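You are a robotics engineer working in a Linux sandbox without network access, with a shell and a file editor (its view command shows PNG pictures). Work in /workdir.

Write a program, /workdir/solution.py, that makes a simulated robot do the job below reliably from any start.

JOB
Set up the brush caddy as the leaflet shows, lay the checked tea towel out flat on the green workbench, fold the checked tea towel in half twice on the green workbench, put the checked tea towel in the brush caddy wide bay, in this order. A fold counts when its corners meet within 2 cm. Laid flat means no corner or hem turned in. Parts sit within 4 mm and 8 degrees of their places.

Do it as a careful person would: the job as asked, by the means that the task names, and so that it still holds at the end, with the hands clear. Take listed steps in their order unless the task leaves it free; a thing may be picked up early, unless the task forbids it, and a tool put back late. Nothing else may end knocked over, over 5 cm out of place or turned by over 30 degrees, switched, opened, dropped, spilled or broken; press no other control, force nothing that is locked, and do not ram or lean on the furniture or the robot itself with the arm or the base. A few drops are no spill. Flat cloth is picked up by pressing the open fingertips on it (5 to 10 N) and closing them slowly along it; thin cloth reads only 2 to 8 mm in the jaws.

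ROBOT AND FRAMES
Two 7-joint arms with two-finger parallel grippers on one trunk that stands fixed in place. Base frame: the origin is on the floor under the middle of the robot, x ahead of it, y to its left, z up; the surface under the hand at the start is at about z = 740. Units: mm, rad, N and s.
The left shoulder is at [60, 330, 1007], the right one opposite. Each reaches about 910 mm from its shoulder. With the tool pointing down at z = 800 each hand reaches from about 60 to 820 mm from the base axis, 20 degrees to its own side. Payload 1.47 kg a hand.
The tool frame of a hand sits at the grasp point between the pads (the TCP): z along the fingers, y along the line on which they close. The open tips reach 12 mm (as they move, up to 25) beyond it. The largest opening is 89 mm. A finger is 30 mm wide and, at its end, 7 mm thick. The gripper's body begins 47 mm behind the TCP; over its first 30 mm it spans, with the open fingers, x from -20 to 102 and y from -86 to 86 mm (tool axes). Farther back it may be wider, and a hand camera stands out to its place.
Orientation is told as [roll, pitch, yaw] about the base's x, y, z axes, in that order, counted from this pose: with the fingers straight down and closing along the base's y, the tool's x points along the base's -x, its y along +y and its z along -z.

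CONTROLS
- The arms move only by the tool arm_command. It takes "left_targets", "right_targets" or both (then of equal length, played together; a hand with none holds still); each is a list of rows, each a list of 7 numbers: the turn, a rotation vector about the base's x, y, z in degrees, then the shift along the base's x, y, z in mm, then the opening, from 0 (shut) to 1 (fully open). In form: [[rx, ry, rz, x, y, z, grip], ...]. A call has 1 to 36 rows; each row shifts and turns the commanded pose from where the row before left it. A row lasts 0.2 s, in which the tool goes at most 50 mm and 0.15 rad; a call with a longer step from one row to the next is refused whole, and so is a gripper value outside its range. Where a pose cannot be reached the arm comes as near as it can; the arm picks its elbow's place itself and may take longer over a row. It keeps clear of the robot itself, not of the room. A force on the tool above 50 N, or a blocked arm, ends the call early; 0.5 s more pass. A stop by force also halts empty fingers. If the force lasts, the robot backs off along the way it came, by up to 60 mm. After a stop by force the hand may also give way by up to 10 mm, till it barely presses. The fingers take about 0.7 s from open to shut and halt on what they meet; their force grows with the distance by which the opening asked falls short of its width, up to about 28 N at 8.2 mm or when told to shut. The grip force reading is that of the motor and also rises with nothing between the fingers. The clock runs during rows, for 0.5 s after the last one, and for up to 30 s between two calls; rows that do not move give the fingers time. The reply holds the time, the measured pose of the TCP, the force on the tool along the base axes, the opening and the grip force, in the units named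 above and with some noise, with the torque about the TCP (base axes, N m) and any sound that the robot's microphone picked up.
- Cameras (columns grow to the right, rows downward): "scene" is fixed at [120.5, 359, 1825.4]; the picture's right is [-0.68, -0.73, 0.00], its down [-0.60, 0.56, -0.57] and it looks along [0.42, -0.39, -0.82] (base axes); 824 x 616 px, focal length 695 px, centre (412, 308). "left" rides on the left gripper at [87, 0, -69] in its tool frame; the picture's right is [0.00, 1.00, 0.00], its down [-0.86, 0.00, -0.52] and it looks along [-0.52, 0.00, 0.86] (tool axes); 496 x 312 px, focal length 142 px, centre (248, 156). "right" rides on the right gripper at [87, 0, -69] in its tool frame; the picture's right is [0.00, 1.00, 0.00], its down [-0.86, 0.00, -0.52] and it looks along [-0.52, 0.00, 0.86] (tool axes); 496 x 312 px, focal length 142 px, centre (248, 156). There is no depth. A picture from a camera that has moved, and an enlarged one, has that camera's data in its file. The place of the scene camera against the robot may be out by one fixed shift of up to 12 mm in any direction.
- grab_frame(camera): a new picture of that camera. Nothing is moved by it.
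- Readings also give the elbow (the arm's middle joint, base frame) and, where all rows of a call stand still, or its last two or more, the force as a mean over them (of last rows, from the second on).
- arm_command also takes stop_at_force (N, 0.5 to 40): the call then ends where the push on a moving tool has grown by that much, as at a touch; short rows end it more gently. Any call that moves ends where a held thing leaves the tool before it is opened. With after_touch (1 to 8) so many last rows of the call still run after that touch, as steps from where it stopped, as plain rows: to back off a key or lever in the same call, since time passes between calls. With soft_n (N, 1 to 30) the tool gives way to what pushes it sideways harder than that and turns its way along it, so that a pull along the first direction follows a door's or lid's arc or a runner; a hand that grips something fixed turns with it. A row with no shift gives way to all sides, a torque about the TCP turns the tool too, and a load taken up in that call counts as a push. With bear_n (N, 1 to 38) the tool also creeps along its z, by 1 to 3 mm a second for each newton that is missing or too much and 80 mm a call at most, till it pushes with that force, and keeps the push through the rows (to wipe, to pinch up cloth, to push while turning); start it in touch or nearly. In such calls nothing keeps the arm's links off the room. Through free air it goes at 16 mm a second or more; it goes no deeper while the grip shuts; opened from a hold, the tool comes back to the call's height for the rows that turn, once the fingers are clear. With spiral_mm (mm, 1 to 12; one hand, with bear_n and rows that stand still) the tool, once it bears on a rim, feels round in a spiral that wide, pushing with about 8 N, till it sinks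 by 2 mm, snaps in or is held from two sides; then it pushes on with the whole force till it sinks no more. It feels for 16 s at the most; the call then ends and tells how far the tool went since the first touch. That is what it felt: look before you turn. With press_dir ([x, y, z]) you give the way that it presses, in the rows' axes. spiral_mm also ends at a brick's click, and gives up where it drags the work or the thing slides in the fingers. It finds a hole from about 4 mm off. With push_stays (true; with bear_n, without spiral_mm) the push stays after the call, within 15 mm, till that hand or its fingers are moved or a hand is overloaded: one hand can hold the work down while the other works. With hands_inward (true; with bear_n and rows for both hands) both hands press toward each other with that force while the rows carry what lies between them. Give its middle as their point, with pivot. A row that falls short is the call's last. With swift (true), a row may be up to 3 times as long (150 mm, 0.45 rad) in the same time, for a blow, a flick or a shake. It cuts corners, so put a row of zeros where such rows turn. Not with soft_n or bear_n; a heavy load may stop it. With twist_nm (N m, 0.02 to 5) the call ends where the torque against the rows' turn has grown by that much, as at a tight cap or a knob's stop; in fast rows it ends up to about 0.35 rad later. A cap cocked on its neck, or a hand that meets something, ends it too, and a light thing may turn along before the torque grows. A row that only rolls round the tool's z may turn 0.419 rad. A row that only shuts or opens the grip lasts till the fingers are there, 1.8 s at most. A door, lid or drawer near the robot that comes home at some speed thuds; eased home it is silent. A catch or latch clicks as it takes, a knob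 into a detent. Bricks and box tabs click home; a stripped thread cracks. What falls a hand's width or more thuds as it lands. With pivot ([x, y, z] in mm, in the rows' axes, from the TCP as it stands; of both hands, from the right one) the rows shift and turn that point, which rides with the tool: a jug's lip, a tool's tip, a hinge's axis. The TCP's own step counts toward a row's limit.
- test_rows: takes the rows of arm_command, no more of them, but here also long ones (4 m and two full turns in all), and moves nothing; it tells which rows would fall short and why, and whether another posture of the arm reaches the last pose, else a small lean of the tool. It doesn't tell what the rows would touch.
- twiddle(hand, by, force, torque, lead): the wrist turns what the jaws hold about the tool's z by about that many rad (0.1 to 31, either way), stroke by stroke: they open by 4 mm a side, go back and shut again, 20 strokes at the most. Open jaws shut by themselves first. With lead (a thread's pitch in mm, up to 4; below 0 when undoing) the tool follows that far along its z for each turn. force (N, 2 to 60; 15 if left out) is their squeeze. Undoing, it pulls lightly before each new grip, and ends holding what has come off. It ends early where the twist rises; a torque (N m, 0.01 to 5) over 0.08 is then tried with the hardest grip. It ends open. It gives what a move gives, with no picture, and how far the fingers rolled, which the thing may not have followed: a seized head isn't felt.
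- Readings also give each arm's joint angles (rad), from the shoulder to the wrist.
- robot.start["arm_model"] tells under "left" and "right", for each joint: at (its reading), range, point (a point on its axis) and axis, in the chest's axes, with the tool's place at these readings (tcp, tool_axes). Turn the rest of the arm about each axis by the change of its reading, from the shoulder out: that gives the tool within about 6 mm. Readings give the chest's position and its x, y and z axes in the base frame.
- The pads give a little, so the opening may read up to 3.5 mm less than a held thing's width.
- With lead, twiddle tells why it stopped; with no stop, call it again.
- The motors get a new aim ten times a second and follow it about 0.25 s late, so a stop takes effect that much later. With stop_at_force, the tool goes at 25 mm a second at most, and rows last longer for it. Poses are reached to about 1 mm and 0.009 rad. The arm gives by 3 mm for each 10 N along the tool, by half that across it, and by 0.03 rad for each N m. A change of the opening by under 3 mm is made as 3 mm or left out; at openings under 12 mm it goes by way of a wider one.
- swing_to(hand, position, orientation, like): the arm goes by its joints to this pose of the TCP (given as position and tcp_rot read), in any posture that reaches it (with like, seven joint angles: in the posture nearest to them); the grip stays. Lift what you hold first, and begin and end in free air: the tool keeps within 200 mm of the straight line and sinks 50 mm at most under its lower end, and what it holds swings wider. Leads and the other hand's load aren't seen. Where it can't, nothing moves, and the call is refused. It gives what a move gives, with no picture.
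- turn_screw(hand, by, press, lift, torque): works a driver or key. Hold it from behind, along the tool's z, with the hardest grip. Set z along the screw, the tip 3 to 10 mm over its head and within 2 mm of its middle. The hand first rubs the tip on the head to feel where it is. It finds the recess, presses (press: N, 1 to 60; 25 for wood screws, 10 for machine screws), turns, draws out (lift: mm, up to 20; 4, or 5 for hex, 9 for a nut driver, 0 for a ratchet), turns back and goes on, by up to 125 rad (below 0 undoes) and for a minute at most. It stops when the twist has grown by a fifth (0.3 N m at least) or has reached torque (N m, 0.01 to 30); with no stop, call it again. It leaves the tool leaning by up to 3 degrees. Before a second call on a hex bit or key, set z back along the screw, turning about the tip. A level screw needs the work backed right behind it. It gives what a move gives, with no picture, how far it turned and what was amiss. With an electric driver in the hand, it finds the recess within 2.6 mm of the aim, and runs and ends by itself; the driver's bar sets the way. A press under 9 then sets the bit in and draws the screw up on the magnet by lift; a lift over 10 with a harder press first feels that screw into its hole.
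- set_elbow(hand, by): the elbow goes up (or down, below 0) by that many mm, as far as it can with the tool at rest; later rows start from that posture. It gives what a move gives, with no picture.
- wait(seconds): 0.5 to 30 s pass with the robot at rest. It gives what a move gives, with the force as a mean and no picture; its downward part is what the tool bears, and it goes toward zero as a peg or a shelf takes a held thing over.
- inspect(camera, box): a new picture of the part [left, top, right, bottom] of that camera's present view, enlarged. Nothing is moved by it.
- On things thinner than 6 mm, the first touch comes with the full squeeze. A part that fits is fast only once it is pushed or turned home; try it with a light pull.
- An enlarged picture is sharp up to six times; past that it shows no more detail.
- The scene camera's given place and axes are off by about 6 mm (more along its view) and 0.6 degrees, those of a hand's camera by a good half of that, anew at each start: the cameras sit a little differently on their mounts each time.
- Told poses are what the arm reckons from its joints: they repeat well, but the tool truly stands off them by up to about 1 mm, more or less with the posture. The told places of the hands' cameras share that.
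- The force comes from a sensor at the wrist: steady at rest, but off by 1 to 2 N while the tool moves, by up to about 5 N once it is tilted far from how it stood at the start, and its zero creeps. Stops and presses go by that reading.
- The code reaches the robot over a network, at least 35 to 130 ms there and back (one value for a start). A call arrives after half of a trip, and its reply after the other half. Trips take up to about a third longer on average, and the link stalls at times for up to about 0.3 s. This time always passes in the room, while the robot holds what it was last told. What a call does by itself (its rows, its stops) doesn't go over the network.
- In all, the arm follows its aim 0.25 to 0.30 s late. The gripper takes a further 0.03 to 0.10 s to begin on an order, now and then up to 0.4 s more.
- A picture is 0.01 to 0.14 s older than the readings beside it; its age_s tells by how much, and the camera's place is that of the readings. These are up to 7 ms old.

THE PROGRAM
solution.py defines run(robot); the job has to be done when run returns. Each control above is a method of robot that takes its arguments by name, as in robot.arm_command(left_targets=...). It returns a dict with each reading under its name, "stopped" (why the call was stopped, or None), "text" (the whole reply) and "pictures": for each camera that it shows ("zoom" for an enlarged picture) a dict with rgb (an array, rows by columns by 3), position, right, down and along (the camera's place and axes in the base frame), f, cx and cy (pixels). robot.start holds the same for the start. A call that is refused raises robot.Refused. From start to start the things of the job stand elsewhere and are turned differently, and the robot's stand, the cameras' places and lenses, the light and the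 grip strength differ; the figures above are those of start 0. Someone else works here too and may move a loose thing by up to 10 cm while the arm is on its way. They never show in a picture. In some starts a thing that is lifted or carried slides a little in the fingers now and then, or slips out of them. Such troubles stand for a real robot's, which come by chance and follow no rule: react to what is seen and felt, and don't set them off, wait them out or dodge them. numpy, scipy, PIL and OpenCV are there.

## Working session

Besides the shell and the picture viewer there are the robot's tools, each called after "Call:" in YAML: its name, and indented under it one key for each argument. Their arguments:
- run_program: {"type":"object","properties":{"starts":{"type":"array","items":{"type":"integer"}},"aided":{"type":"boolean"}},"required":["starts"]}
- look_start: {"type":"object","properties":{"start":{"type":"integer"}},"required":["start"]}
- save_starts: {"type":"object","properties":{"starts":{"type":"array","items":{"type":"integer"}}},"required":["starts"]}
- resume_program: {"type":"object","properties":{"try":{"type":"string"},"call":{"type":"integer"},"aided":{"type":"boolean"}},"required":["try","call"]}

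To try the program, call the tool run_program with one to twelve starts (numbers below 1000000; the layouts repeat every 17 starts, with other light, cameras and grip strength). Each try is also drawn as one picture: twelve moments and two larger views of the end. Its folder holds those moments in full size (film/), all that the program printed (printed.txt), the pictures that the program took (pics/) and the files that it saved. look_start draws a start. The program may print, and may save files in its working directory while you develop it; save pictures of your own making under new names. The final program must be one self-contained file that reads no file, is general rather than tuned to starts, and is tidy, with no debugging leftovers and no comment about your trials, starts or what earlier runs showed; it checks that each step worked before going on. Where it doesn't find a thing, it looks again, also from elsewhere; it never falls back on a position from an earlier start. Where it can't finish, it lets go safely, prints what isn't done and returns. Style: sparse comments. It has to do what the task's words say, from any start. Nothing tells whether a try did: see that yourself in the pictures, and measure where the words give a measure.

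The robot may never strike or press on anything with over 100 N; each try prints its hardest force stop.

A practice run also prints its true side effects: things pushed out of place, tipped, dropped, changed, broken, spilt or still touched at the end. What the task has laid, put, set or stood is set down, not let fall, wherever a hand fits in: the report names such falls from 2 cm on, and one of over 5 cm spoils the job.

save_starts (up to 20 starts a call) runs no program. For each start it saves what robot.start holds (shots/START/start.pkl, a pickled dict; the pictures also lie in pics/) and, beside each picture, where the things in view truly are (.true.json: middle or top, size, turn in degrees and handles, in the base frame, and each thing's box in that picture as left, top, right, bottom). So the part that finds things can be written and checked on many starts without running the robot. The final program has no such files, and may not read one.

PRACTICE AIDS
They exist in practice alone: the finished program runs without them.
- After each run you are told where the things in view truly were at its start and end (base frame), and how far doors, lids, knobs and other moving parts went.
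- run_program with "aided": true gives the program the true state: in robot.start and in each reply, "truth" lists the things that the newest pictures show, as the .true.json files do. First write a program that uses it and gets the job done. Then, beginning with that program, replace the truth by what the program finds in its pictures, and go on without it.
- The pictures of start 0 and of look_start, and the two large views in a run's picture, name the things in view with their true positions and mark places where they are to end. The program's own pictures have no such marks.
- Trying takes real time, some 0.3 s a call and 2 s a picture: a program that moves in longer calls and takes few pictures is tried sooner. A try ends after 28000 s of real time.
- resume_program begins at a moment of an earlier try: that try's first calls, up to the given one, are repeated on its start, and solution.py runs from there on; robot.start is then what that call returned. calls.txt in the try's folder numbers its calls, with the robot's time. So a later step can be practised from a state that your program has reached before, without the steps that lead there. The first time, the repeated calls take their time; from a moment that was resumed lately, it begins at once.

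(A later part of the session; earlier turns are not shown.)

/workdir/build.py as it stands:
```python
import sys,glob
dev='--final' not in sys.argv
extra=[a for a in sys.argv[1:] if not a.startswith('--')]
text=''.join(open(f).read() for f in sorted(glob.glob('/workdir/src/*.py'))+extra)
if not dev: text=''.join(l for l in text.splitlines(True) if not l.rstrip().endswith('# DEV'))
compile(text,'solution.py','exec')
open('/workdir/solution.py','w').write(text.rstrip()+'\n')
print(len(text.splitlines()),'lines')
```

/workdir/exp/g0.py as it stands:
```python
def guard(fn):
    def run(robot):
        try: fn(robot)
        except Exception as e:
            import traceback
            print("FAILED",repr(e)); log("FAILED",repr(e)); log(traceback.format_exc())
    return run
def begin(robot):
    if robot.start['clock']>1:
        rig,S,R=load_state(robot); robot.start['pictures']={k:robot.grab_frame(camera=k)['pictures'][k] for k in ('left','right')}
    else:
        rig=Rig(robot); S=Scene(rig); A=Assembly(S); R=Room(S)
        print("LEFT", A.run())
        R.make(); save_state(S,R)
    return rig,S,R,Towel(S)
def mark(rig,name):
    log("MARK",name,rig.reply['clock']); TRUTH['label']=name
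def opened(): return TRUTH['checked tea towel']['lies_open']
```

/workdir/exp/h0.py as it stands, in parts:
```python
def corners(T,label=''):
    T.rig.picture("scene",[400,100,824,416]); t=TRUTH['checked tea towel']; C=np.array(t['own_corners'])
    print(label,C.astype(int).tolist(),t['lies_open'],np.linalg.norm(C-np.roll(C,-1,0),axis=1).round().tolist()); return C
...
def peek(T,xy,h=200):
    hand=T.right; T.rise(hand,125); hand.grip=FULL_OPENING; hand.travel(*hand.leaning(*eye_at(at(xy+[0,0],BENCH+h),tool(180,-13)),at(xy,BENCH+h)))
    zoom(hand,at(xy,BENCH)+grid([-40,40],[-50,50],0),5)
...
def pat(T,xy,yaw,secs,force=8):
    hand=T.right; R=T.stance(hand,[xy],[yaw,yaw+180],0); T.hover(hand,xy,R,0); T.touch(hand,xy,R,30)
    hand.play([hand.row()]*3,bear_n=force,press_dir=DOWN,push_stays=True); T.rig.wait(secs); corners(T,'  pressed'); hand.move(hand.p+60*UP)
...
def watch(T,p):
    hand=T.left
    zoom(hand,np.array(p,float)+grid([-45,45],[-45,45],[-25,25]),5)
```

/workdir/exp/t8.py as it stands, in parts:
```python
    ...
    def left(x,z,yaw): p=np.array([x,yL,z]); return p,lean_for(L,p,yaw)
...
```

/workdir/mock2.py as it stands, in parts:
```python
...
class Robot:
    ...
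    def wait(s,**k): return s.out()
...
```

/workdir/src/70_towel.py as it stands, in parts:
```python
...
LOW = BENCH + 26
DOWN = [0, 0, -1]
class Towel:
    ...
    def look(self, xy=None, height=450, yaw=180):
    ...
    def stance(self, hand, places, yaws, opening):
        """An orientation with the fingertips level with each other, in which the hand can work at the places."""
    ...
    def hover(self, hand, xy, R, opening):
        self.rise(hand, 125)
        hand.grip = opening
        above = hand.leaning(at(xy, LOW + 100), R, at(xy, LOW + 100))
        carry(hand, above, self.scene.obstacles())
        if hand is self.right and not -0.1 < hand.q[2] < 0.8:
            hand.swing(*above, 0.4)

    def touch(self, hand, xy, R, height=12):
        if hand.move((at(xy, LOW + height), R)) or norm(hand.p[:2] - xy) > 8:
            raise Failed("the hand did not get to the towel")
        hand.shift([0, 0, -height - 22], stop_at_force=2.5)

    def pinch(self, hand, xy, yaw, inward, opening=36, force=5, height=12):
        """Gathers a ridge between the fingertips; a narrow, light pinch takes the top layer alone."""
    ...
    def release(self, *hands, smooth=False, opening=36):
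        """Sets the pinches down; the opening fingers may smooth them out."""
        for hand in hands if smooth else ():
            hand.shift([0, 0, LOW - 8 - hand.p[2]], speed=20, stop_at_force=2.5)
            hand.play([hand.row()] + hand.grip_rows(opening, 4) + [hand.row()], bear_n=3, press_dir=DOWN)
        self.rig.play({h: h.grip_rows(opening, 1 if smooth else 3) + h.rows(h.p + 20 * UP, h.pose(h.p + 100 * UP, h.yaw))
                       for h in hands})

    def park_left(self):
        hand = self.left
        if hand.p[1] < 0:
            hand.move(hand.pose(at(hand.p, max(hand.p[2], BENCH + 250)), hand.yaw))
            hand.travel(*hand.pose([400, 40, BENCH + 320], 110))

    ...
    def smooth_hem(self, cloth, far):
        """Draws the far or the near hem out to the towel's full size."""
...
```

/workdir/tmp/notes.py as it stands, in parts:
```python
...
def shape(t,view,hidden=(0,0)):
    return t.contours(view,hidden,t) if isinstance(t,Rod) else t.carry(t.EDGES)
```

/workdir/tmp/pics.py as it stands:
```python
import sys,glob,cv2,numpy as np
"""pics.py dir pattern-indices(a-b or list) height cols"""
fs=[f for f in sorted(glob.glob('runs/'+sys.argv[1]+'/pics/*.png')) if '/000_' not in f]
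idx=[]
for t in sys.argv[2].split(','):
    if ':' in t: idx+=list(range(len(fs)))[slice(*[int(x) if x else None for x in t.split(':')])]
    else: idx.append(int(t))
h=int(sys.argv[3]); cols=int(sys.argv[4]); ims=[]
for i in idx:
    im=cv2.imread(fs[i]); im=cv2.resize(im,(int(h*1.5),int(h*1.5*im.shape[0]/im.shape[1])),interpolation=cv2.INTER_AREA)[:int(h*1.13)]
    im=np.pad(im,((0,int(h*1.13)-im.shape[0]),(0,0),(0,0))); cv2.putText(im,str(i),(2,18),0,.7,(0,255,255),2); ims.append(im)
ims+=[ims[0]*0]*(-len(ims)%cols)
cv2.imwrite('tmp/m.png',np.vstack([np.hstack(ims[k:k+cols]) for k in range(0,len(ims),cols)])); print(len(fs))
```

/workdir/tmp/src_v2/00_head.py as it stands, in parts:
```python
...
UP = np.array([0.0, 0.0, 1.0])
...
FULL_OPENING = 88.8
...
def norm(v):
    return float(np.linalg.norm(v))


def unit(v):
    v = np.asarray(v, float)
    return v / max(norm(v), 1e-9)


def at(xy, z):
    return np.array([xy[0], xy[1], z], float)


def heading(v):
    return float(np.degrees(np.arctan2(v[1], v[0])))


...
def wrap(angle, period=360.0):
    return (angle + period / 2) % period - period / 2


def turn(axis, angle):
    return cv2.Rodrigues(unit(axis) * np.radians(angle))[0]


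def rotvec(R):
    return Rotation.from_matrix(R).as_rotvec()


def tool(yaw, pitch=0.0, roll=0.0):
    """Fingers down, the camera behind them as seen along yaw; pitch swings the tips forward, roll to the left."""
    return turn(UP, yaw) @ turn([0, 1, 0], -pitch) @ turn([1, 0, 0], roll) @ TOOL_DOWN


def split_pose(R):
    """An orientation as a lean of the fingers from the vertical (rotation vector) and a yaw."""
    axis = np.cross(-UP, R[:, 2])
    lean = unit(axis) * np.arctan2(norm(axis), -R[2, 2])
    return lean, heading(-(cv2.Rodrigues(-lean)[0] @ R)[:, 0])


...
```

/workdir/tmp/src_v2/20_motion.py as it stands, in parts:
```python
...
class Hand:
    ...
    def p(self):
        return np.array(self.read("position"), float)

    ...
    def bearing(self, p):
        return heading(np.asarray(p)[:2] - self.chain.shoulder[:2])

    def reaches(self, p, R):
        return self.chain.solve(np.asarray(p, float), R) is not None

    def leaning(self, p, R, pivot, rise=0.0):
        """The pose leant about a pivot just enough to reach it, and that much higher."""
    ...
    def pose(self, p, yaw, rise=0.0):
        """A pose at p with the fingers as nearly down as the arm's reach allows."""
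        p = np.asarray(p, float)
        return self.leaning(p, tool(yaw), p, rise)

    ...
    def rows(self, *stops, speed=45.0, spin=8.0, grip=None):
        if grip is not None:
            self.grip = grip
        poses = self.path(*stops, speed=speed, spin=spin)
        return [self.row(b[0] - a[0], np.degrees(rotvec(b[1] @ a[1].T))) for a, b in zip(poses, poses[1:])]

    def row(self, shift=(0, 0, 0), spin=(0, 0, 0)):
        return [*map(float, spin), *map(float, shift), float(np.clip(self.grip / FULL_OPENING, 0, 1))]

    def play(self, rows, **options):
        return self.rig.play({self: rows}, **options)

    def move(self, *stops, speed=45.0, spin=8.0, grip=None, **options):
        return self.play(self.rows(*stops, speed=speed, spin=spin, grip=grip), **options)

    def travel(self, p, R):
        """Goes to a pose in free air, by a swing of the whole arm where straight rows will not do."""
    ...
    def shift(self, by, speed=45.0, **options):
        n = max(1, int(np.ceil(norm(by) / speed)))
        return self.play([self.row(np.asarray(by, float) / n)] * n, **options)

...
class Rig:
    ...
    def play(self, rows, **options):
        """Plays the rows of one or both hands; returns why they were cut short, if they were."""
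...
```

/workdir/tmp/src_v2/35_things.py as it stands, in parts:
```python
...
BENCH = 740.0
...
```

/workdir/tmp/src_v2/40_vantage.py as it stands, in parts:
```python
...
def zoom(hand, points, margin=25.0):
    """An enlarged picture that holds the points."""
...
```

Call:
resume_program:
  try: "054_start8"
  call: 488
  aided: true

```text
start 8: the program ran to its end; ended at 781 s after 29 calls; force stops 0; side effects: cad brush blue is still touched; picture: runs/057_start8/film.png
truly, at the start (base frame, mm): brush caddy middle [382.0, -82.0, 760.0], turned -86.0 degrees; caddy handle middle [631.0, -110.0, 791.0], turned -90.0 degrees; red tube middle [543.0, 17.0, 783.0], turned -90.0 degrees; red stencil brush middle [597.0, -33.0, 811.0], turned -90.0 degrees; paste stick middle [589.0, -85.0, 787.0], turned 156.0 degrees; yellow tube middle [543.0, -33.0, 783.0], turned -90.0 degrees; yellow stencil brush middle [597.0, 67.0, 811.0], turned -90.0 degrees; paste stick middle [553.0, -138.0, 787.0], turned -90.0 degrees; blue tube middle [703.0, 74.0, 754.0], turned -96.0 degrees; blue stencil brush middle [597.0, 17.0, 811.0], turned -90.0 degrees; paste stick middle [567.0, -261.0, 781.0], turned 5.0 degrees; checked tea towel middle [468.0, -439.0, 761.0], its own corners [[432.0, -319.0, 741.0], [421.0, -436.0, 741.0], [453.0, -550.0, 741.0], [480.0, -382.0, 742.0]], 20% lying open; green workbench top [648.0, -298.0, 740.0], turned -90.0 degrees; brush caddy wide bay top [379.0, -27.0, 748.0], turned -86.0 degrees; small yellow t-shirt middle [519.0, 437.0, 772.0], its own corners (two of the hem, then the upper outer ends) [[428.0, 407.0, 746.0], [515.0, 399.0, 742.0], [593.0, 366.0, 743.0], [487.0, 532.0, 741.0]], the middle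 of its top edge [608.0, 483.0, 747.0], 23% lying open; brush board middle [583.0, -58.0, 758.0], turned -90.0 degrees
truly, at the end (base frame, mm): brush caddy middle [377.0, 18.0, 760.0], turned -88.0 degrees; caddy handle middle [378.0, -28.0, 793.0], turned -178.0 degrees; red tube middle [439.0, -56.0, 785.0], turned 136.0 degrees; red stencil brush middle [436.0, -56.0, 827.0], turned -76.0 degrees; paste stick middle [323.0, -108.0, 789.0], turned 74.0 degrees; yellow tube middle [379.0, -57.0, 785.0], turned -15.0 degrees; yellow stencil brush middle [378.0, -54.0, 827.0], turned -121.0 degrees; paste stick middle [442.0, -104.0, 789.0], turned -166.0 degrees; blue tube middle [320.0, -59.0, 785.0], turned -146.0 degrees; blue stencil brush middle [317.0, -57.0, 827.0], turned -104.0 degrees; paste stick middle [381.0, -107.0, 789.0], turned -86.0 degrees; checked tea towel middle [439.0, -398.0, 747.0], its own corners [[368.0, -558.0, 742.0], [342.0, -274.0, 749.0], [598.0, -288.0, 744.0], [560.0, -429.0, 748.0]], 69% lying open; green workbench top [648.0, -298.0, 740.0], turned -90.0 degrees; brush caddy wide bay top [375.0, 73.0, 748.0], turned -88.0 degrees; caddy leaflet middle [815.0, -318.0, 873.0], turned -78.0 degrees
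start [[323, -546, 742], [323, -256, 748], [577, -241, 745], [569, -520, 756]] 0.91 [290.0, 254.0, 279.0, 248.0]
  at [ 560. -510.  766.] F[-1.   2.4  3.2] [[339, -552, 742], [332, -265, 748], [586, -259, 745], [581, -535, 756]] 0.88 [287.0, 254.0, 276.0, 243.0]
  at [ 571. -521.  766.] F[-1.7  2.7  3.6] [[341, -552, 742], [333, -266, 748], [587, -261, 745], [578, -534, 759]] 0.87 [286.0, 254.0, 274.0, 238.0]
  at [ 587. -537.  766.] F[-5.1  5.5  5.3] [[359, -557, 742], [340, -272, 749], [593, -279, 745], [595, -549, 764]] 0.83 [286.0, 253.0, 271.0, 237.0]
ironed [[368, -558, 742], [342, -274, 749], [598, -288, 744], [560, -429, 748]] 0.69 [285.0, 256.0, 146.0, 231.0]
later [[368, -558, 742], [342, -274, 749], [598, -288, 744], [560, -429, 748]] 0.69 [285.0, 256.0, 146.0, 231.0]
FAILED Failed('the left hand did not get to its place')
```

```bash
cd /workdir && cut -c1-220 runs/057_start8/log.txt | head -60
```

```text
SITE [285.0, -245.0] 695.77
CARRY 850.0 85.88
   . 742.9 rt5 l 22 [442.0, -381.9, 866.3] y-38 l24 j3 0.3 F [0.5, -0.1, -0.3] g 0.0 21.4  
   . 744.5 rt6 l 1 [440.4, -382.2, 864.6] y-38 l24 j3 0.3 F [0.2, 0.1, -0.4] g 0.0 22.6  
   . 745.5 rt7 l 2 [440.8, -383.0, 792.1] y-38 l24 j3 0.3 F [0.2, -0.3, -0.2] g 0.0 21.6  
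   . 747.3 rt9 l 2 [440.9, -382.7, 769.5] y-38 l24 j3 0.3 F [0.4, -0.2, 0.4] g 0.0 21.8 {'stop_at_force': 2.5} stopped in row 2 (left hand): the force on the tool changed by as much as was asked; the commanded pose now l
   . 748.5 rt11 l 3 [442.7, -384.5, 769.0] y-38 l25 j3 0.3 F [-0.6, 2.6, 10.1] g 0.0 21.9 {'bear_n': 12, 'press_dir': [0, 0, -1], 'push_stays': True} 
CARRY 850.0 100.0
   . 750.8 rt15 r 8 [533.8, -481.6, 866.8] y-137 l0 j3 0.3 F [0.1, 0.5, 0.5] g 0.0 22.7  
   . 751.6 rt17 r 1 [531.8, -481.7, 865.1] y-137 l0 j3 0.3 F [0.3, 0.3, 0.3] g 0.0 22.7  
   . 752.6 rt19 r 2 [533.3, -480.4, 791.2] y-137 l0 j3 0.3 F [0.4, 0.3, 0.3] g 0.0 22.6  
   . 754.6 rt23 r 2 [533.1, -480.9, 766.0] y-137 l0 j3 0.3 F [0.5, 0.4, 0.8] g 0.0 22.4 {'stop_at_force': 2.5} stopped in row 2 (right hand): the force on the tool changed by as much as was asked; the commanded pose now 
   . 756.2 rt26 r 5 [560.1, -510.0, 765.7] y-137 l0 j3 0.3 F [-1.0, 2.4, 3.2] g 0.0 22.7 {'bear_n': 3, 'press_dir': [0, 0, -1], 'push_stays': True} 
   . 757.3 rt31 r 2 [571.2, -521.1, 765.9] y-137 l1 j3 0.3 F [-1.7, 2.7, 3.6] g 0.0 23.0 {'bear_n': 3, 'press_dir': [0, 0, -1], 'push_stays': True} 
   . 758.7 rt35 r 3 [587.0, -536.8, 766.0] y-137 l1 j3 0.3 F [-5.1, 5.5, 5.3] g 0.0 22.5 {'bear_n': 3, 'press_dir': [0, 0, -1], 'push_stays': True} 
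   . 760.0 rt40 r 3 [587.8, -540.3, 865.6] y-137 l0 j3 0.3 F [0.4, 0.3, 0.0] g 0.0 22.8  
   . 761.5 rt42 l 3 [440.6, -383.1, 854.5] y-38 l24 j3 0.3 F [0.4, -0.3, -0.4] g 0.0 21.5  
   . 766.2 rt47 l 2 [441.0, -323.2, 900.1] y-38 l12 j3 0.4 F [0.2, -0.4, -0.5] g 0.0 21.6  
CARRY 850.0 62.22
   . 774.2 rt55 l 46 [489.1, -406.8, 904.0] y112 l87 j3 1.2 F [0.6, -0.8, 0.7] g 0.0 21.9  the left forearm leant on something, up to 45 N | hardest press of base, trunk or arm so far: 42 N | stops so far: 1 | stopped in
   . 775.5 rt57 l 0 [489.2, -406.7, 903.3] y112 l87 j3 0.6 F [0.3, -0.8, 0.8] g 0.0 21.6 {'elbow': [0.817, 1.431, 0.646, 0.969, -0.101, -0.674, -0.716]} left hand out of reach, approached as far as the arm can: row 1 | t
   . 777.4 rt59 l 18 [492.6, -410.5, 924.8] y115 l89 j3 1.4 F [-0.2, -0.6, 0.8] g 0.0 21.7  the left forearm leant on something, up to 50 N | hardest press of base, trunk or arm so far: 50 N | stops so far: 2 | stopped i
   . 778.8 rt61 l 3 [492.1, -410.8, 1019.6] y115 l90 j3 1.3 F [0.5, -0.4, 0.4] g 0.0 21.8  hardest press of base, trunk or arm so far: 50 N | stops so far: 2
   . 780.6 rt63 l 17 [498.3, -421.8, 998.0] y134 l98 j3 1.6 F [0.2, -1.1, 0.6] g 0.0 22.4  the left forearm leant on something, up to 26 N | hardest press of base, trunk or arm so far: 50 N | stops so far: 3 | stopped in
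FAILED Failed('the left hand did not get to its place')
Traceback (most recent call last):
  File "solution.py", line 2173, in run
    try: fn(robot)
         ~~^^^^^^^
  File "solution.py", line 2242, in run
    iron(T,L,H,tip-230*out,tip-95*out+[0,10],tip+[0,10]); corners(T,'ironed'); rig.wait(3); C=corners(T,'later')[:,:2]
    ~~~~^^^^^^^^^^^^^^^^^^^^^^^^^^^^^^^^^^^^^^^^^^^^^^^^
  File "solution.py", line 2229, in iron
    T.hover(holder,hold,R,0); T.touch(holder,hold,R,25); holder.play([holder.row()]*3,bear_n=12,press_dir=DOWN,push_stays=True)
    ~~~~~~~^^^^^^^^^^^^^^^^^
  File "solution.py", line 1890, in hover
    carry(hand, above, self.scene.obstacles())
    ~~~~~^^^^^^^^^^^^^^^^^^^^^^^^^^^^^^^^^^^^^
  File "solution.py", line 1243, in carry
    hand.travel(*best[1][1])
    ~~~~~~~~~~~^^^^^^^^^^^^^
  File "solution.py", line 482, in travel
    raise Failed(f"the {self.side} hand did not get to its place")
<run_path>.Failed: the left hand did not get to its place
```

View /workdir/runs/057_start8/film.png

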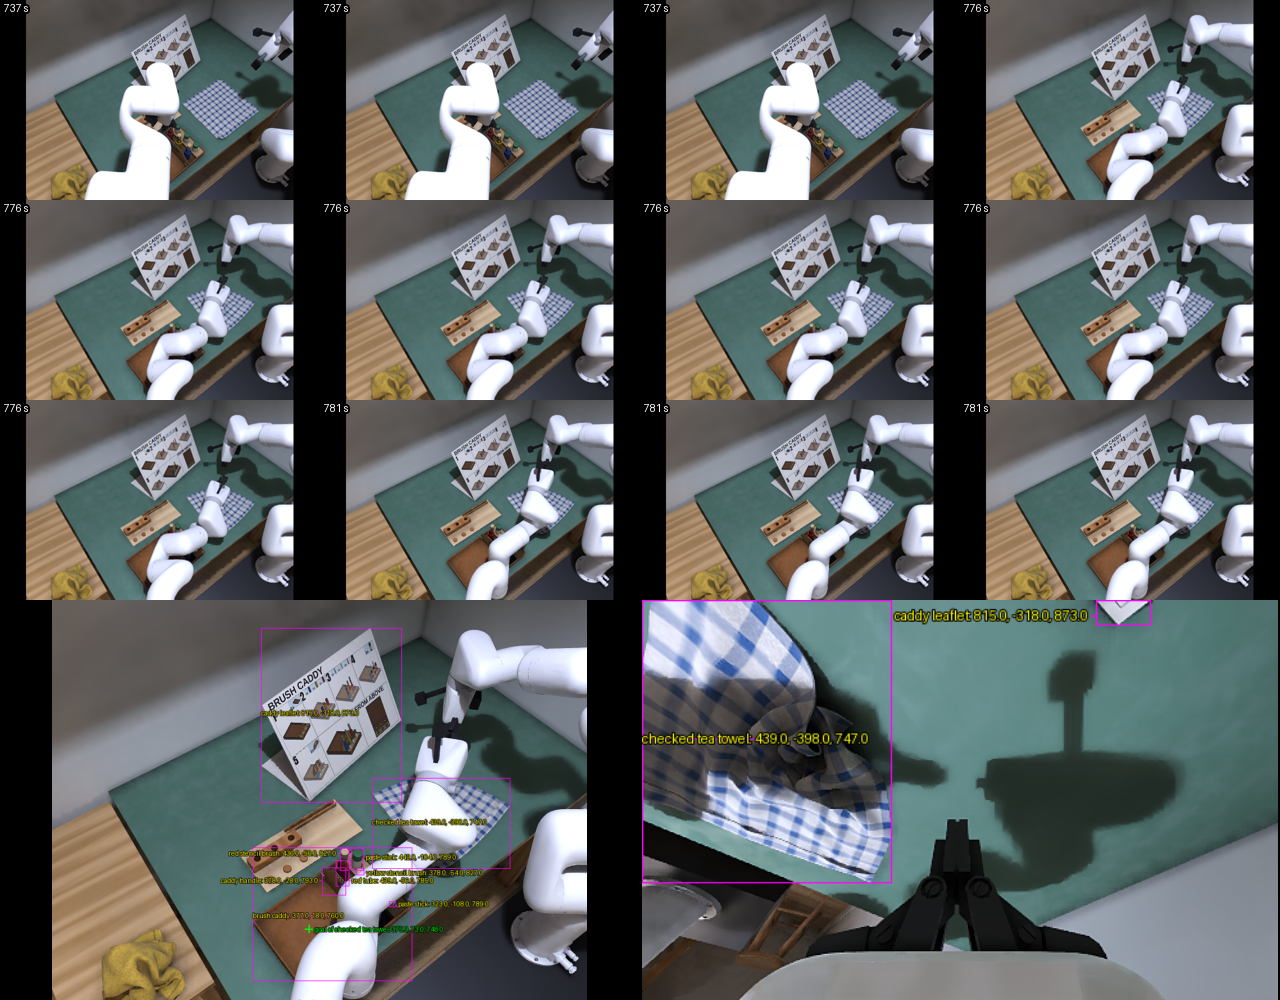

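```bash
cd /workdir && cat > exp/h1.py <<'E'
def glide(T,hinge,out,h=6,start=48,end=8):
    hand=T.right; a,b=hinge-start*out,hinge+end*out
    yaws=sorted((heading(out)+s for s in (-90,90)),key=lambda yaw:abs(wrap(yaw-hand.bearing(a)+180)))
    R=T.stance(hand,[a,b],yaws,0); T.hover(hand,a,R,0); T.touch(hand,a,R,25); z=hand.p[2]
    hand.move(at(a,z+2),at(a+15*out,z+2),at(hinge-12*out,z+h),speed=8); corners(T,' half')
    hand.move(at(b,z+h),speed=8); corners(T,' over')
    hand.shift([0,0,-12],stop_at_force=4); T.rig.wait(2); corners(T,' down %.1f %.1f'%(hand.p[2],z))
    hand.move(hand.p+60*UP)
def comb(T,tip,inward,depth=85):
    hand=T.right; xy=tip+depth*inward
    T.pinch(hand,xy,heading(-inward)+(90 if 0 else 0),inward); corners(T,'pinched')
    e=np.array([T.scene.front+8,xy[1]])
    hand.move(at(xy,LOW+45),(at(e,LOW+45),tool(180)),at(e,LOW+3),speed=20); T.rig.wait(.5); corners(T,'edge'); watch(T,at(e-[35,0],BENCH-15))
    for k in range(4):
        hand.shift([22,0,0],speed=8); corners(T,'drag'); watch(T,at(e-[15,0],BENCH-10))
    hand.shift([20,0,0],speed=10); T.release(hand,smooth=True); return corners(T,'released')
@guard
def run(robot):
    rig,S,R,T=begin(robot); L,H=T.left,T.right
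    C=corners(T,'start')[:,:2]; out=unit(C[3]-C[1])
    if rig.reply['clock']>730:
        glide(T,C[3]+14*out,out); corners(T,'glided'); rig.wait(3); C=corners(T,'later')[:,:2]; peek(T,C[3])
        out=unit(np.array([-1,.3])); glide(T,C[1]+[-30,-10],out,start=55,end=12); C=corners(T,'glided')[:,:2]; T.look()
    else:
        T.left.travel(*T.left.leaning(at([S.front-10,-330],BENCH+70),tool(-125,25),at([S.front-10,-330],BENCH+70)))
        C=comb(T,C[3]+16*out,-out); T.park_left(); peek(T,C[3,:2]); cl=T.look()
        T.smooth_hem(cl,True); corners(T,'smoothed'); T.look()
E
python3 build.py exp/g0.py exp/h0.py exp/h1.py
```

```text
2249 lines
```

Call:
resume_program:
  try: "054_start8"
  call: 488
  aided: true

```text
start 8: the program ran to its end; ended at 783 s after 42 calls; force stops 0; side effects: none; picture: runs/058_start8/film.png
truly, at the start (base frame, mm): brush caddy middle [382.0, -82.0, 760.0], turned -86.0 degrees; caddy handle middle [631.0, -110.0, 791.0], turned -90.0 degrees; red tube middle [543.0, 17.0, 783.0], turned -90.0 degrees; red stencil brush middle [597.0, -33.0, 811.0], turned -90.0 degrees; paste stick middle [589.0, -85.0, 787.0], turned 156.0 degrees; yellow tube middle [543.0, -33.0, 783.0], turned -90.0 degrees; yellow stencil brush middle [597.0, 67.0, 811.0], turned -90.0 degrees; paste stick middle [553.0, -138.0, 787.0], turned -90.0 degrees; blue tube middle [703.0, 74.0, 754.0], turned -96.0 degrees; blue stencil brush middle [597.0, 17.0, 811.0], turned -90.0 degrees; paste stick middle [567.0, -261.0, 781.0], turned 5.0 degrees; checked tea towel middle [468.0, -439.0, 761.0], its own corners [[432.0, -319.0, 741.0], [421.0, -436.0, 741.0], [453.0, -550.0, 741.0], [480.0, -382.0, 742.0]], 20% lying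 open; green workbench top [648.0, -298.0, 740.0], turned -90.0 degrees; brush caddy wide bay top [379.0, -27.0, 748.0], turned -86.0 degrees; small yellow t-shirt middle [519.0, 437.0, 772.0], its own corners (two of the hem, then the upper outer ends) [[428.0, 407.0, 746.0], [515.0, 399.0, 742.0], [593.0, 366.0, 743.0], [487.0, 532.0, 741.0]], the middle of its top edge [608.0, 483.0, 747.0], 23% lying open; brush board middle [583.0, -58.0, 758.0], turned -90.0 degrees
truly, at the end (base frame, mm): brush caddy middle [380.0, 19.0, 760.0], turned -87.0 degrees; caddy handle middle [382.0, -28.0, 793.0], turned -177.0 degrees; red tube middle [444.0, -55.0, 785.0], turned 137.0 degrees; red stencil brush middle [440.0, -55.0, 827.0], turned -75.0 degrees; paste stick middle [326.0, -108.0, 789.0], turned 81.0 degrees; yellow tube middle [384.0, -57.0, 785.0], turned -14.0 degrees; yellow stencil brush middle [382.0, -53.0, 827.0], turned -120.0 degrees; paste stick middle [448.0, -102.0, 789.0], turned -165.0 degrees; blue tube middle [324.0, -60.0, 785.0], turned -145.0 degrees; blue stencil brush middle [321.0, -57.0, 827.0], turned -106.0 degrees; paste stick middle [386.0, -106.0, 789.0], turned -85.0 degrees; checked tea towel middle [427.0, -394.0, 742.0], its own corners [[323.0, -546.0, 742.0], [319.0, -254.0, 749.0], [577.0, -241.0, 745.0], [579.0, -530.0, 758.0]], 92% lying open; green workbench top [648.0, -298.0, 740.0], turned -90.0 degrees; brush caddy wide bay top [377.0, 73.0, 748.0], turned -87.0 degrees; brush board middle [583.0, -41.0, 758.0], turned -90.0 degrees
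start [[323, -546, 742], [323, -256, 748], [577, -241, 745], [569, -520, 756]] 0.91 [290.0, 254.0, 279.0, 248.0]
 half [[323, -546, 742], [323, -256, 748], [577, -241, 745], [581, -532, 756]] 0.91 [290.0, 254.0, 291.0, 259.0]
 over [[323, -546, 742], [323, -256, 748], [577, -241, 745], [586, -536, 746]] 0.91 [290.0, 254.0, 295.0, 263.0]
 down 766.3 765.9 [[323, -546, 742], [323, -256, 748], [577, -241, 745], [586, -537, 740]] 0.91 [290.0, 254.0, 296.0, 263.0]
glided [[323, -546, 742], [323, -256, 748], [577, -241, 745], [579, -530, 758]] 0.91 [290.0, 254.0, 289.0, 257.0]
later [[323, -546, 742], [323, -256, 748], [577, -241, 745], [579, -530, 758]] 0.91 [290.0, 254.0, 289.0, 257.0]
 half [[323, -546, 742], [317, -253, 750], [577, -241, 745], [579, -530, 758]] 0.91 [293.0, 260.0, 289.0, 257.0]
 over [[323, -546, 742], [319, -254, 749], [577, -241, 745], [579, -530, 758]] 0.91 [292.0, 258.0, 289.0, 257.0]
 down 768.4 769.2 [[323, -546, 742], [319, -254, 749], [577, -241, 745], [579, -530, 758]] 0.91 [292.0, 258.0, 289.0, 257.0]
glided [[323, -546, 742], [319, -254, 749], [577, -241, 745], [579, -530, 758]] 0.92 [292.0, 258.0, 289.0, 257.0]
```

Call:
resume_program:
  try: "049_start8"
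  call: 396
  aided: true

```text
start 8: the program ran to its end; ended at 702 s after 67 calls; force stops 0; side effects: none; picture: runs/059_start8/film.png
truly, at the start (base frame, mm): brush caddy middle [382.0, -82.0, 760.0], turned -86.0 degrees; caddy handle middle [631.0, -110.0, 791.0], turned -90.0 degrees; red tube middle [543.0, 17.0, 783.0], turned -90.0 degrees; red stencil brush middle [597.0, -33.0, 811.0], turned -90.0 degrees; paste stick middle [589.0, -85.0, 787.0], turned 156.0 degrees; yellow tube middle [543.0, -33.0, 783.0], turned -90.0 degrees; yellow stencil brush middle [597.0, 67.0, 811.0], turned -90.0 degrees; paste stick middle [553.0, -138.0, 787.0], turned -90.0 degrees; blue tube middle [703.0, 74.0, 754.0], turned -96.0 degrees; blue stencil brush middle [597.0, 17.0, 811.0], turned -90.0 degrees; paste stick middle [567.0, -261.0, 781.0], turned 5.0 degrees; checked tea towel middle [468.0, -439.0, 761.0], its own corners [[432.0, -319.0, 741.0], [421.0, -436.0, 741.0], [453.0, -550.0, 741.0], [480.0, -382.0, 742.0]], 20% lying open; green workbench top [648.0, -298.0, 740.0], turned -90.0 degrees; brush caddy wide bay top [379.0, -27.0, 748.0], turned -86.0 degrees; small yellow t-shirt middle [519.0, 437.0, 772.0], its own corners (two of the hem, then the upper outer ends) [[428.0, 407.0, 746.0], [515.0, 399.0, 742.0], [593.0, 366.0, 743.0], [487.0, 532.0, 741.0]], the middle of its top edge [608.0, 483.0, 747.0], 23% lying open; brush board middle [583.0, -58.0, 758.0], turned -90.0 degrees
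truly, at the end (base frame, mm): brush caddy middle [380.0, 19.0, 760.0], turned -87.0 degrees; caddy handle middle [382.0, -28.0, 793.0], turned -177.0 degrees; red tube middle [444.0, -55.0, 785.0], turned 137.0 degrees; red stencil brush middle [440.0, -55.0, 827.0], turned -75.0 degrees; paste stick middle [326.0, -108.0, 789.0], turned 81.0 degrees; yellow tube middle [384.0, -57.0, 785.0], turned -14.0 degrees; yellow stencil brush middle [382.0, -53.0, 827.0], turned -120.0 degrees; paste stick middle [448.0, -102.0, 789.0], turned -165.0 degrees; blue tube middle [324.0, -60.0, 785.0], turned -145.0 degrees; blue stencil brush middle [321.0, -57.0, 827.0], turned -106.0 degrees; paste stick middle [386.0, -106.0, 789.0], turned -85.0 degrees; checked tea towel middle [449.0, -480.0, 744.0], its own corners [[552.0, -663.0, 741.0], [612.0, -377.0, 741.0], [321.0, -311.0, 741.0], [315.0, -537.0, 741.0]], 82% lying open; green workbench top [648.0, -298.0, 740.0], turned -90.0 degrees; brush caddy wide bay top [377.0, 73.0, 748.0], turned -87.0 degrees; brush board middle [583.0, -41.0, 758.0], turned -90.0 degrees
start [[578, -568, 741], [599, -273, 741], [292, -243, 741], [292, -517, 741]] 0.98 [296.0, 308.0, 274.0, 291.0]
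pinched [[540, -579, 741], [588, -286, 741], [271, -282, 741], [299, -495, 747]] 0.84 [297.0, 317.0, 215.0, 255.0]
edge [[399, -622, 741], [534, -360, 741], [241, -291, 741], [210, -457, 735]] 0.74 [295.0, 301.0, 169.0, 251.0]
drag [[399, -623, 741], [535, -361, 741], [235, -299, 737], [232, -461, 739]] 0.72 [295.0, 306.0, 162.0, 233.0]
drag [[401, -624, 741], [537, -362, 741], [231, -310, 738], [254, -465, 745]] 0.69 [295.0, 310.0, 157.0, 217.0]
drag [[401, -624, 741], [537, -362, 741], [231, -324, 737], [273, -467, 745]] 0.64 [295.0, 308.0, 149.0, 203.0]
drag [[401, -624, 741], [537, -362, 741], [233, -339, 739], [295, -466, 745]] 0.6 [295.0, 305.0, 141.0, 190.0]
released [[402, -622, 741], [537, -362, 741], [237, -360, 741], [309, -474, 742]] 0.56 [293.0, 300.0, 135.0, 175.0]
smoothed [[552, -663, 741], [612, -377, 741], [321, -311, 741], [315, -537, 741]] 0.82 [292.0, 298.0, 226.0, 268.0]
```

```bash
cd /workdir && ls runs/059_start8/pics/*.png | wc -l; python3 tmp/pics.py 059_start8 5,7,9,11,13,15 300 6; cp tmp/m.png tmp/m1.png; python3 - <<E
import cv2,numpy as np,glob
fs=sorted(glob.glob('runs/059_start8/top*.png'))+sorted(glob.glob('runs/058_start8/top*.png')); print(fs)
b=np.hstack([cv2.imread(f) for f in fs]); a=cv2.imread('tmp/m1.png'); a=cv2.resize(a,(b.shape[1],a.shape[0]*b.shape[1]//a.shape[1]))
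cv2.imwrite('tmp/m.png',np.vstack([a,b]))
E
grep BENCH runs/049_start8/log.txt
```

```text
25
25
['runs/059_start8/top01.png', 'runs/059_start8/top02.png', 'runs/058_start8/top01.png']
BENCH 252.0 298.0
```

View /workdir/tmp/m.png

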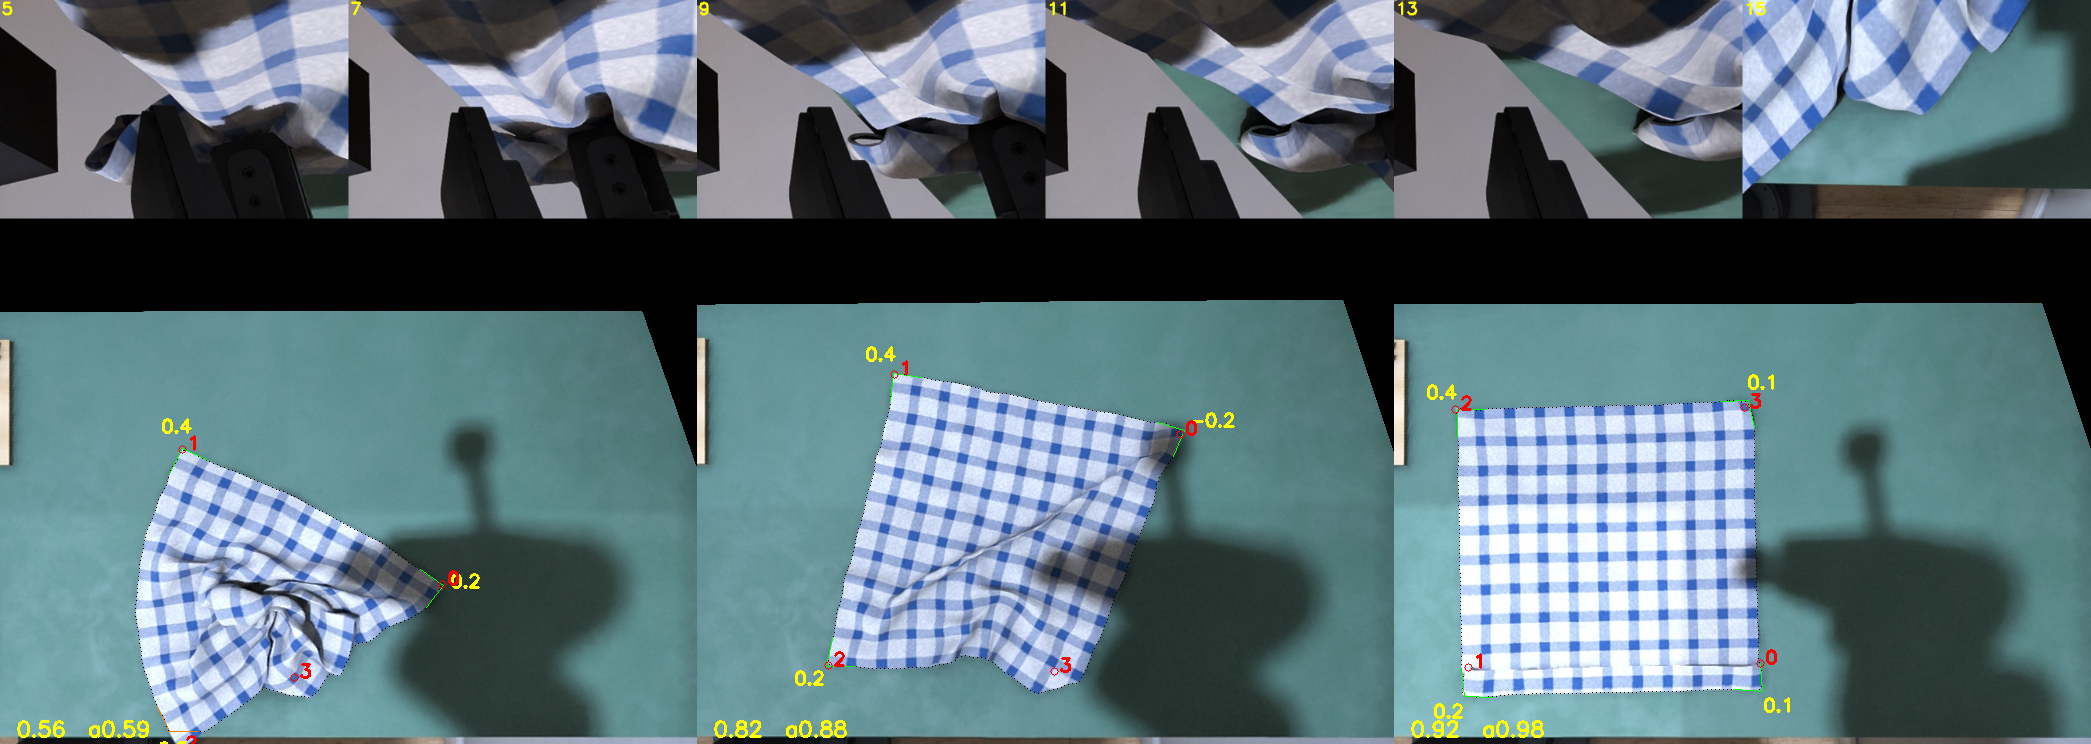

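```bash
cd /workdir && cat > exp/h1.py <<'E'
def drag(T,jobs):
    Rs={}
    for hand,(a,b) in jobs.items():
        Rs[hand]=R=T.stance(hand,[a,b],[90,135] if hand is T.left else [270,225],0); T.hover(hand,a,R,0); T.touch(hand,a,R,25)
    n=int(max(norm(b-a) for a,b in jobs.values())/10)+1
    T.rig.play({h:[h.row()]+[h.row(at(b-h.p[:2],0)/n)]*n+[h.row()] for h,(a,b) in jobs.items()},bear_n=4,press_dir=DOWN)
@guard
def run(robot):
    rig,S,R,T=begin(robot); L,H=T.left,T.right
    C=corners(T,'start')[:,:2]; B=C[3]+[-22,-24]; A=C[2]; d=75
    drag(T,{H:(B+[d,45],np.array([S.front+8,B[1]+45])),L:(A+[d,-40],np.array([S.front+8,A[1]-40]))}); corners(T,'over')
    for k in range(4):
        rig.play({h:[h.row([8,0,0])]*3 for h in (L,H)},bear_n=4,press_dir=DOWN,push_stays=True); corners(T,'back')
    rig.play({h:h.rows(h.p+25*UP,h.pose(h.p+100*UP,h.yaw)) for h in (L,H)}); C=corners(T,'up'); T.park_left(); peek(T,C[3,:2]); cl=T.look()
    T.smooth_hem(cl,True); corners(T,'smoothed'); T.look()
E
python3 build.py exp/g0.py exp/h0.py exp/h1.py
```

```text
2237 lines
```

Call:
resume_program:
  try: "049_start8"
  call: 396
  aided: true

```text
start 8: the program ran to its end; ended at 688 s after 53 calls; force stops 0; side effects: none; picture: runs/060_start8/film.png
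truly, at the start (base frame, mm): brush caddy middle [382.0, -82.0, 760.0], turned -86.0 degrees; caddy handle middle [631.0, -110.0, 791.0], turned -90.0 degrees; red tube middle [543.0, 17.0, 783.0], turned -90.0 degrees; red stencil brush middle [597.0, -33.0, 811.0], turned -90.0 degrees; paste stick middle [589.0, -85.0, 787.0], turned 156.0 degrees; yellow tube middle [543.0, -33.0, 783.0], turned -90.0 degrees; yellow stencil brush middle [597.0, 67.0, 811.0], turned -90.0 degrees; paste stick middle [553.0, -138.0, 787.0], turned -90.0 degrees; blue tube middle [703.0, 74.0, 754.0], turned -96.0 degrees; blue stencil brush middle [597.0, 17.0, 811.0], turned -90.0 degrees; paste stick middle [567.0, -261.0, 781.0], turned 5.0 degrees; checked tea towel middle [468.0, -439.0, 761.0], its own corners [[432.0, -319.0, 741.0], [421.0, -436.0, 741.0], [453.0, -550.0, 741.0], [480.0, -382.0, 742.0]], 20% lying open; green workbench top [648.0, -298.0, 740.0], turned -90.0 degrees; brush caddy wide bay top [379.0, -27.0, 748.0], turned -86.0 degrees; small yellow t-shirt middle [519.0, 437.0, 772.0], its own corners (two of the hem, then the upper outer ends) [[428.0, 407.0, 746.0], [515.0, 399.0, 742.0], [593.0, 366.0, 743.0], [487.0, 532.0, 741.0]], the middle of its top edge [608.0, 483.0, 747.0], 23% lying open; brush board middle [583.0, -58.0, 758.0], turned -90.0 degrees
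truly, at the end (base frame, mm): brush caddy middle [380.0, 19.0, 760.0], turned -87.0 degrees; caddy handle middle [382.0, -28.0, 793.0], turned -177.0 degrees; red tube middle [444.0, -55.0, 785.0], turned 137.0 degrees; red stencil brush middle [440.0, -55.0, 827.0], turned -75.0 degrees; paste stick middle [326.0, -108.0, 789.0], turned 81.0 degrees; yellow tube middle [384.0, -57.0, 785.0], turned -14.0 degrees; yellow stencil brush middle [382.0, -53.0, 827.0], turned -120.0 degrees; paste stick middle [448.0, -102.0, 789.0], turned -165.0 degrees; blue tube middle [324.0, -60.0, 785.0], turned -145.0 degrees; blue stencil brush middle [321.0, -57.0, 827.0], turned -106.0 degrees; paste stick middle [386.0, -106.0, 789.0], turned -85.0 degrees; checked tea towel middle [433.0, -402.0, 742.0], its own corners [[583.0, -559.0, 741.0], [596.0, -264.0, 741.0], [283.0, -247.0, 741.0], [275.0, -534.0, 741.0]], 99% lying open; green workbench top [648.0, -298.0, 740.0], turned -90.0 degrees; brush caddy wide bay top [377.0, 73.0, 748.0], turned -87.0 degrees; brush board middle [583.0, -41.0, 758.0], turned -90.0 degrees
start [[578, -568, 741], [599, -273, 741], [292, -243, 741], [292, -517, 741]] 0.98 [296.0, 308.0, 274.0, 291.0]
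over [[500, -546, 741], [494, -253, 741], [244, -252, 676], [246, -522, 701]] 0.83 [293.0, 258.0, 271.0, 258.0]
back [[500, -546, 741], [494, -253, 741], [241, -251, 699], [247, -521, 723]] 0.82 [293.0, 256.0, 271.0, 255.0]
back [[501, -546, 741], [494, -253, 741], [230, -251, 727], [240, -529, 728]] 0.84 [293.0, 264.0, 278.0, 262.0]
back [[502, -546, 741], [494, -253, 741], [250, -250, 741], [253, -536, 741]] 0.78 [293.0, 244.0, 286.0, 249.0]
back [[507, -554, 741], [512, -260, 741], [273, -251, 741], [279, -539, 741]] 0.76 [294.0, 239.0, 288.0, 228.0]
up [[507, -554, 741], [512, -260, 741], [273, -250, 741], [279, -539, 741]] 0.76 [294.0, 239.0, 289.0, 228.0]
smoothed [[583, -559, 741], [596, -264, 741], [283, -247, 741], [275, -534, 741]] 0.99 [295.0, 313.0, 287.0, 309.0]
```

```bash
cd /workdir && python3 - <<E
import cv2,numpy as np,glob
fs=sorted(glob.glob('runs/060_start8/top*.png')); z=sorted(glob.glob('runs/060_start8/pics/*zoom.png'))[-9]
ims=[cv2.imread(f) for f in fs]; a=cv2.imread(z); a=cv2.resize(a,(a.shape[1]*ims[0].shape[0]//a.shape[0],ims[0].shape[0]))
cv2.imwrite('tmp/m.png',np.hstack([a]+ims))
E
```

```text
(no output)
```

View /workdir/tmp/m.png

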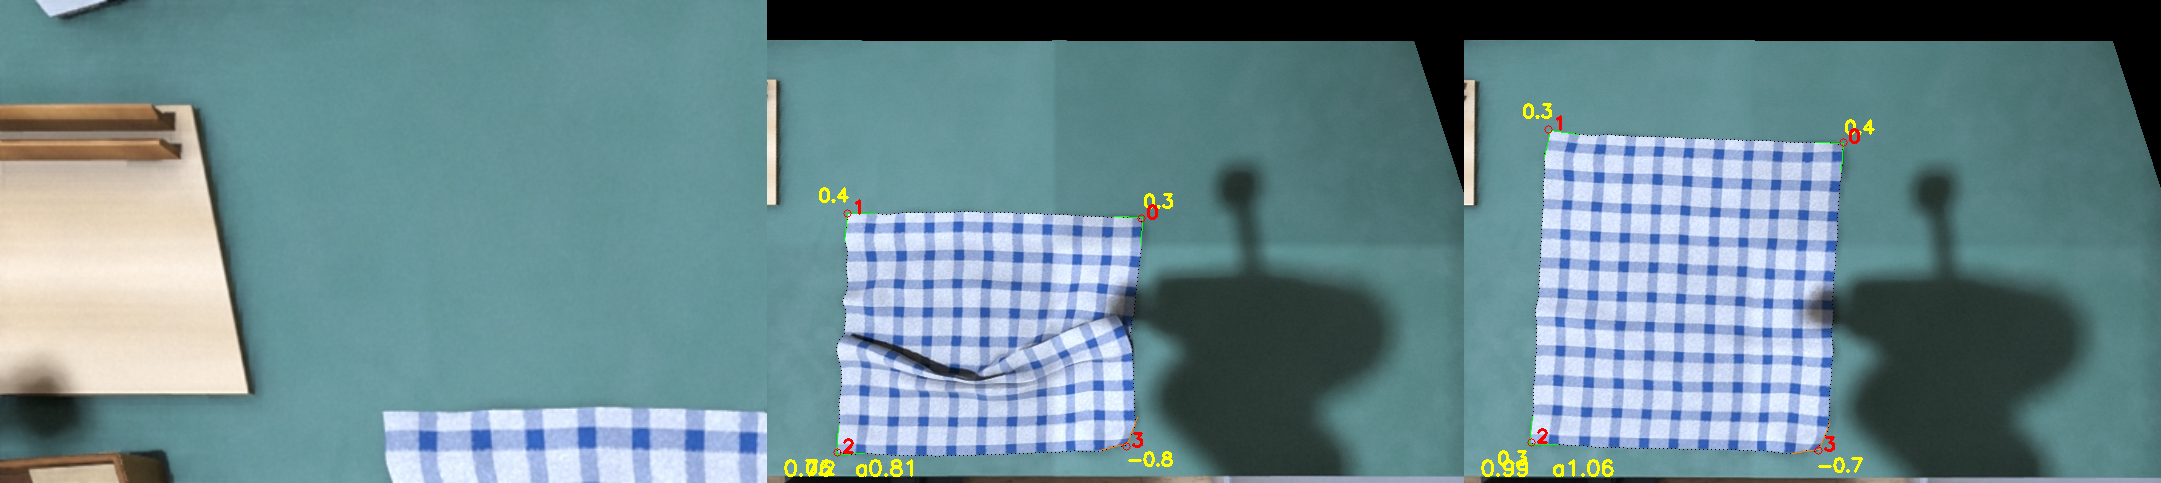

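```bash
cd /workdir && tail -1 runs/060_start8/calls.txt && cat > exp/h1.py <<'E'
def spin1(T,centre,angle):
    hand=T.right; R=tool(180-angle/2); T.hover(hand,centre,R,FULL_OPENING); T.touch(hand,centre,R,25)
    n=int(abs(angle)/6); hand.play([hand.row()]+[hand.row(spin=[0,0,angle/n])]*n+[hand.row()],bear_n=6,press_dir=DOWN); hand.move(hand.p+100*UP)
def spin2(T,a,b,angle,shift):
    L,H=T.left,T.right; c=(a+b)/2; n=24
    path=lambda p:[c+shift*np.sin(np.pi*s)+turn(UP,angle*s)[:2,:2]@(p-c) for s in np.arange(n+1)/n]
    rows={}
    for h,p,yaw in ((L,a,135-angle/2),(H,b,225-angle/2)):
        P=path(p); poses=[h.pose(at(q,LOW),yaw+angle*k/n) for k,q in enumerate(P)]
        print(h.side,[int(np.degrees(norm(split_pose(R)[0]))) for _,R in poses[::4]],[h.reaches(*x) for x in poses[::4]])
        T.hover(h,p,poses[0][1],0); T.touch(h,p,poses[0][1],25)
        rows[h]=[h.row()]+[h.row(y[0]-x[0],np.degrees(rotvec(y[1]@x[1].T))) for x,y in zip(poses,poses[1:])]+[h.row()]
    T.rig.play(rows,bear_n=4,press_dir=DOWN); T.rig.play({h:h.rows(h.p+25*UP,h.pose(h.p+100*UP,h.yaw)) for h in (L,H)}); T.park_left()
@guard
def run(robot):
    rig,S,R,T=begin(robot); L,H=T.left,T.right
    C=corners(T,'start')[:,:2]; out=unit(C[3]-C[1])
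    pat(T,C[3]-8*out,heading(out)+90,1,5); corners(T,'patted')
    spin2(T,C[1]+55*out,C[3]-47*out,90,np.array([0,-25])); C=corners(T,'spin2')[:,:2]; T.look()
    spin1(T,C.mean(0),-90); corners(T,'spin1'); T.look()
E
python3 build.py exp/g0.py exp/h0.py exp/h1.py
```

```text
449 687.6 s inspect
2242 lines
```

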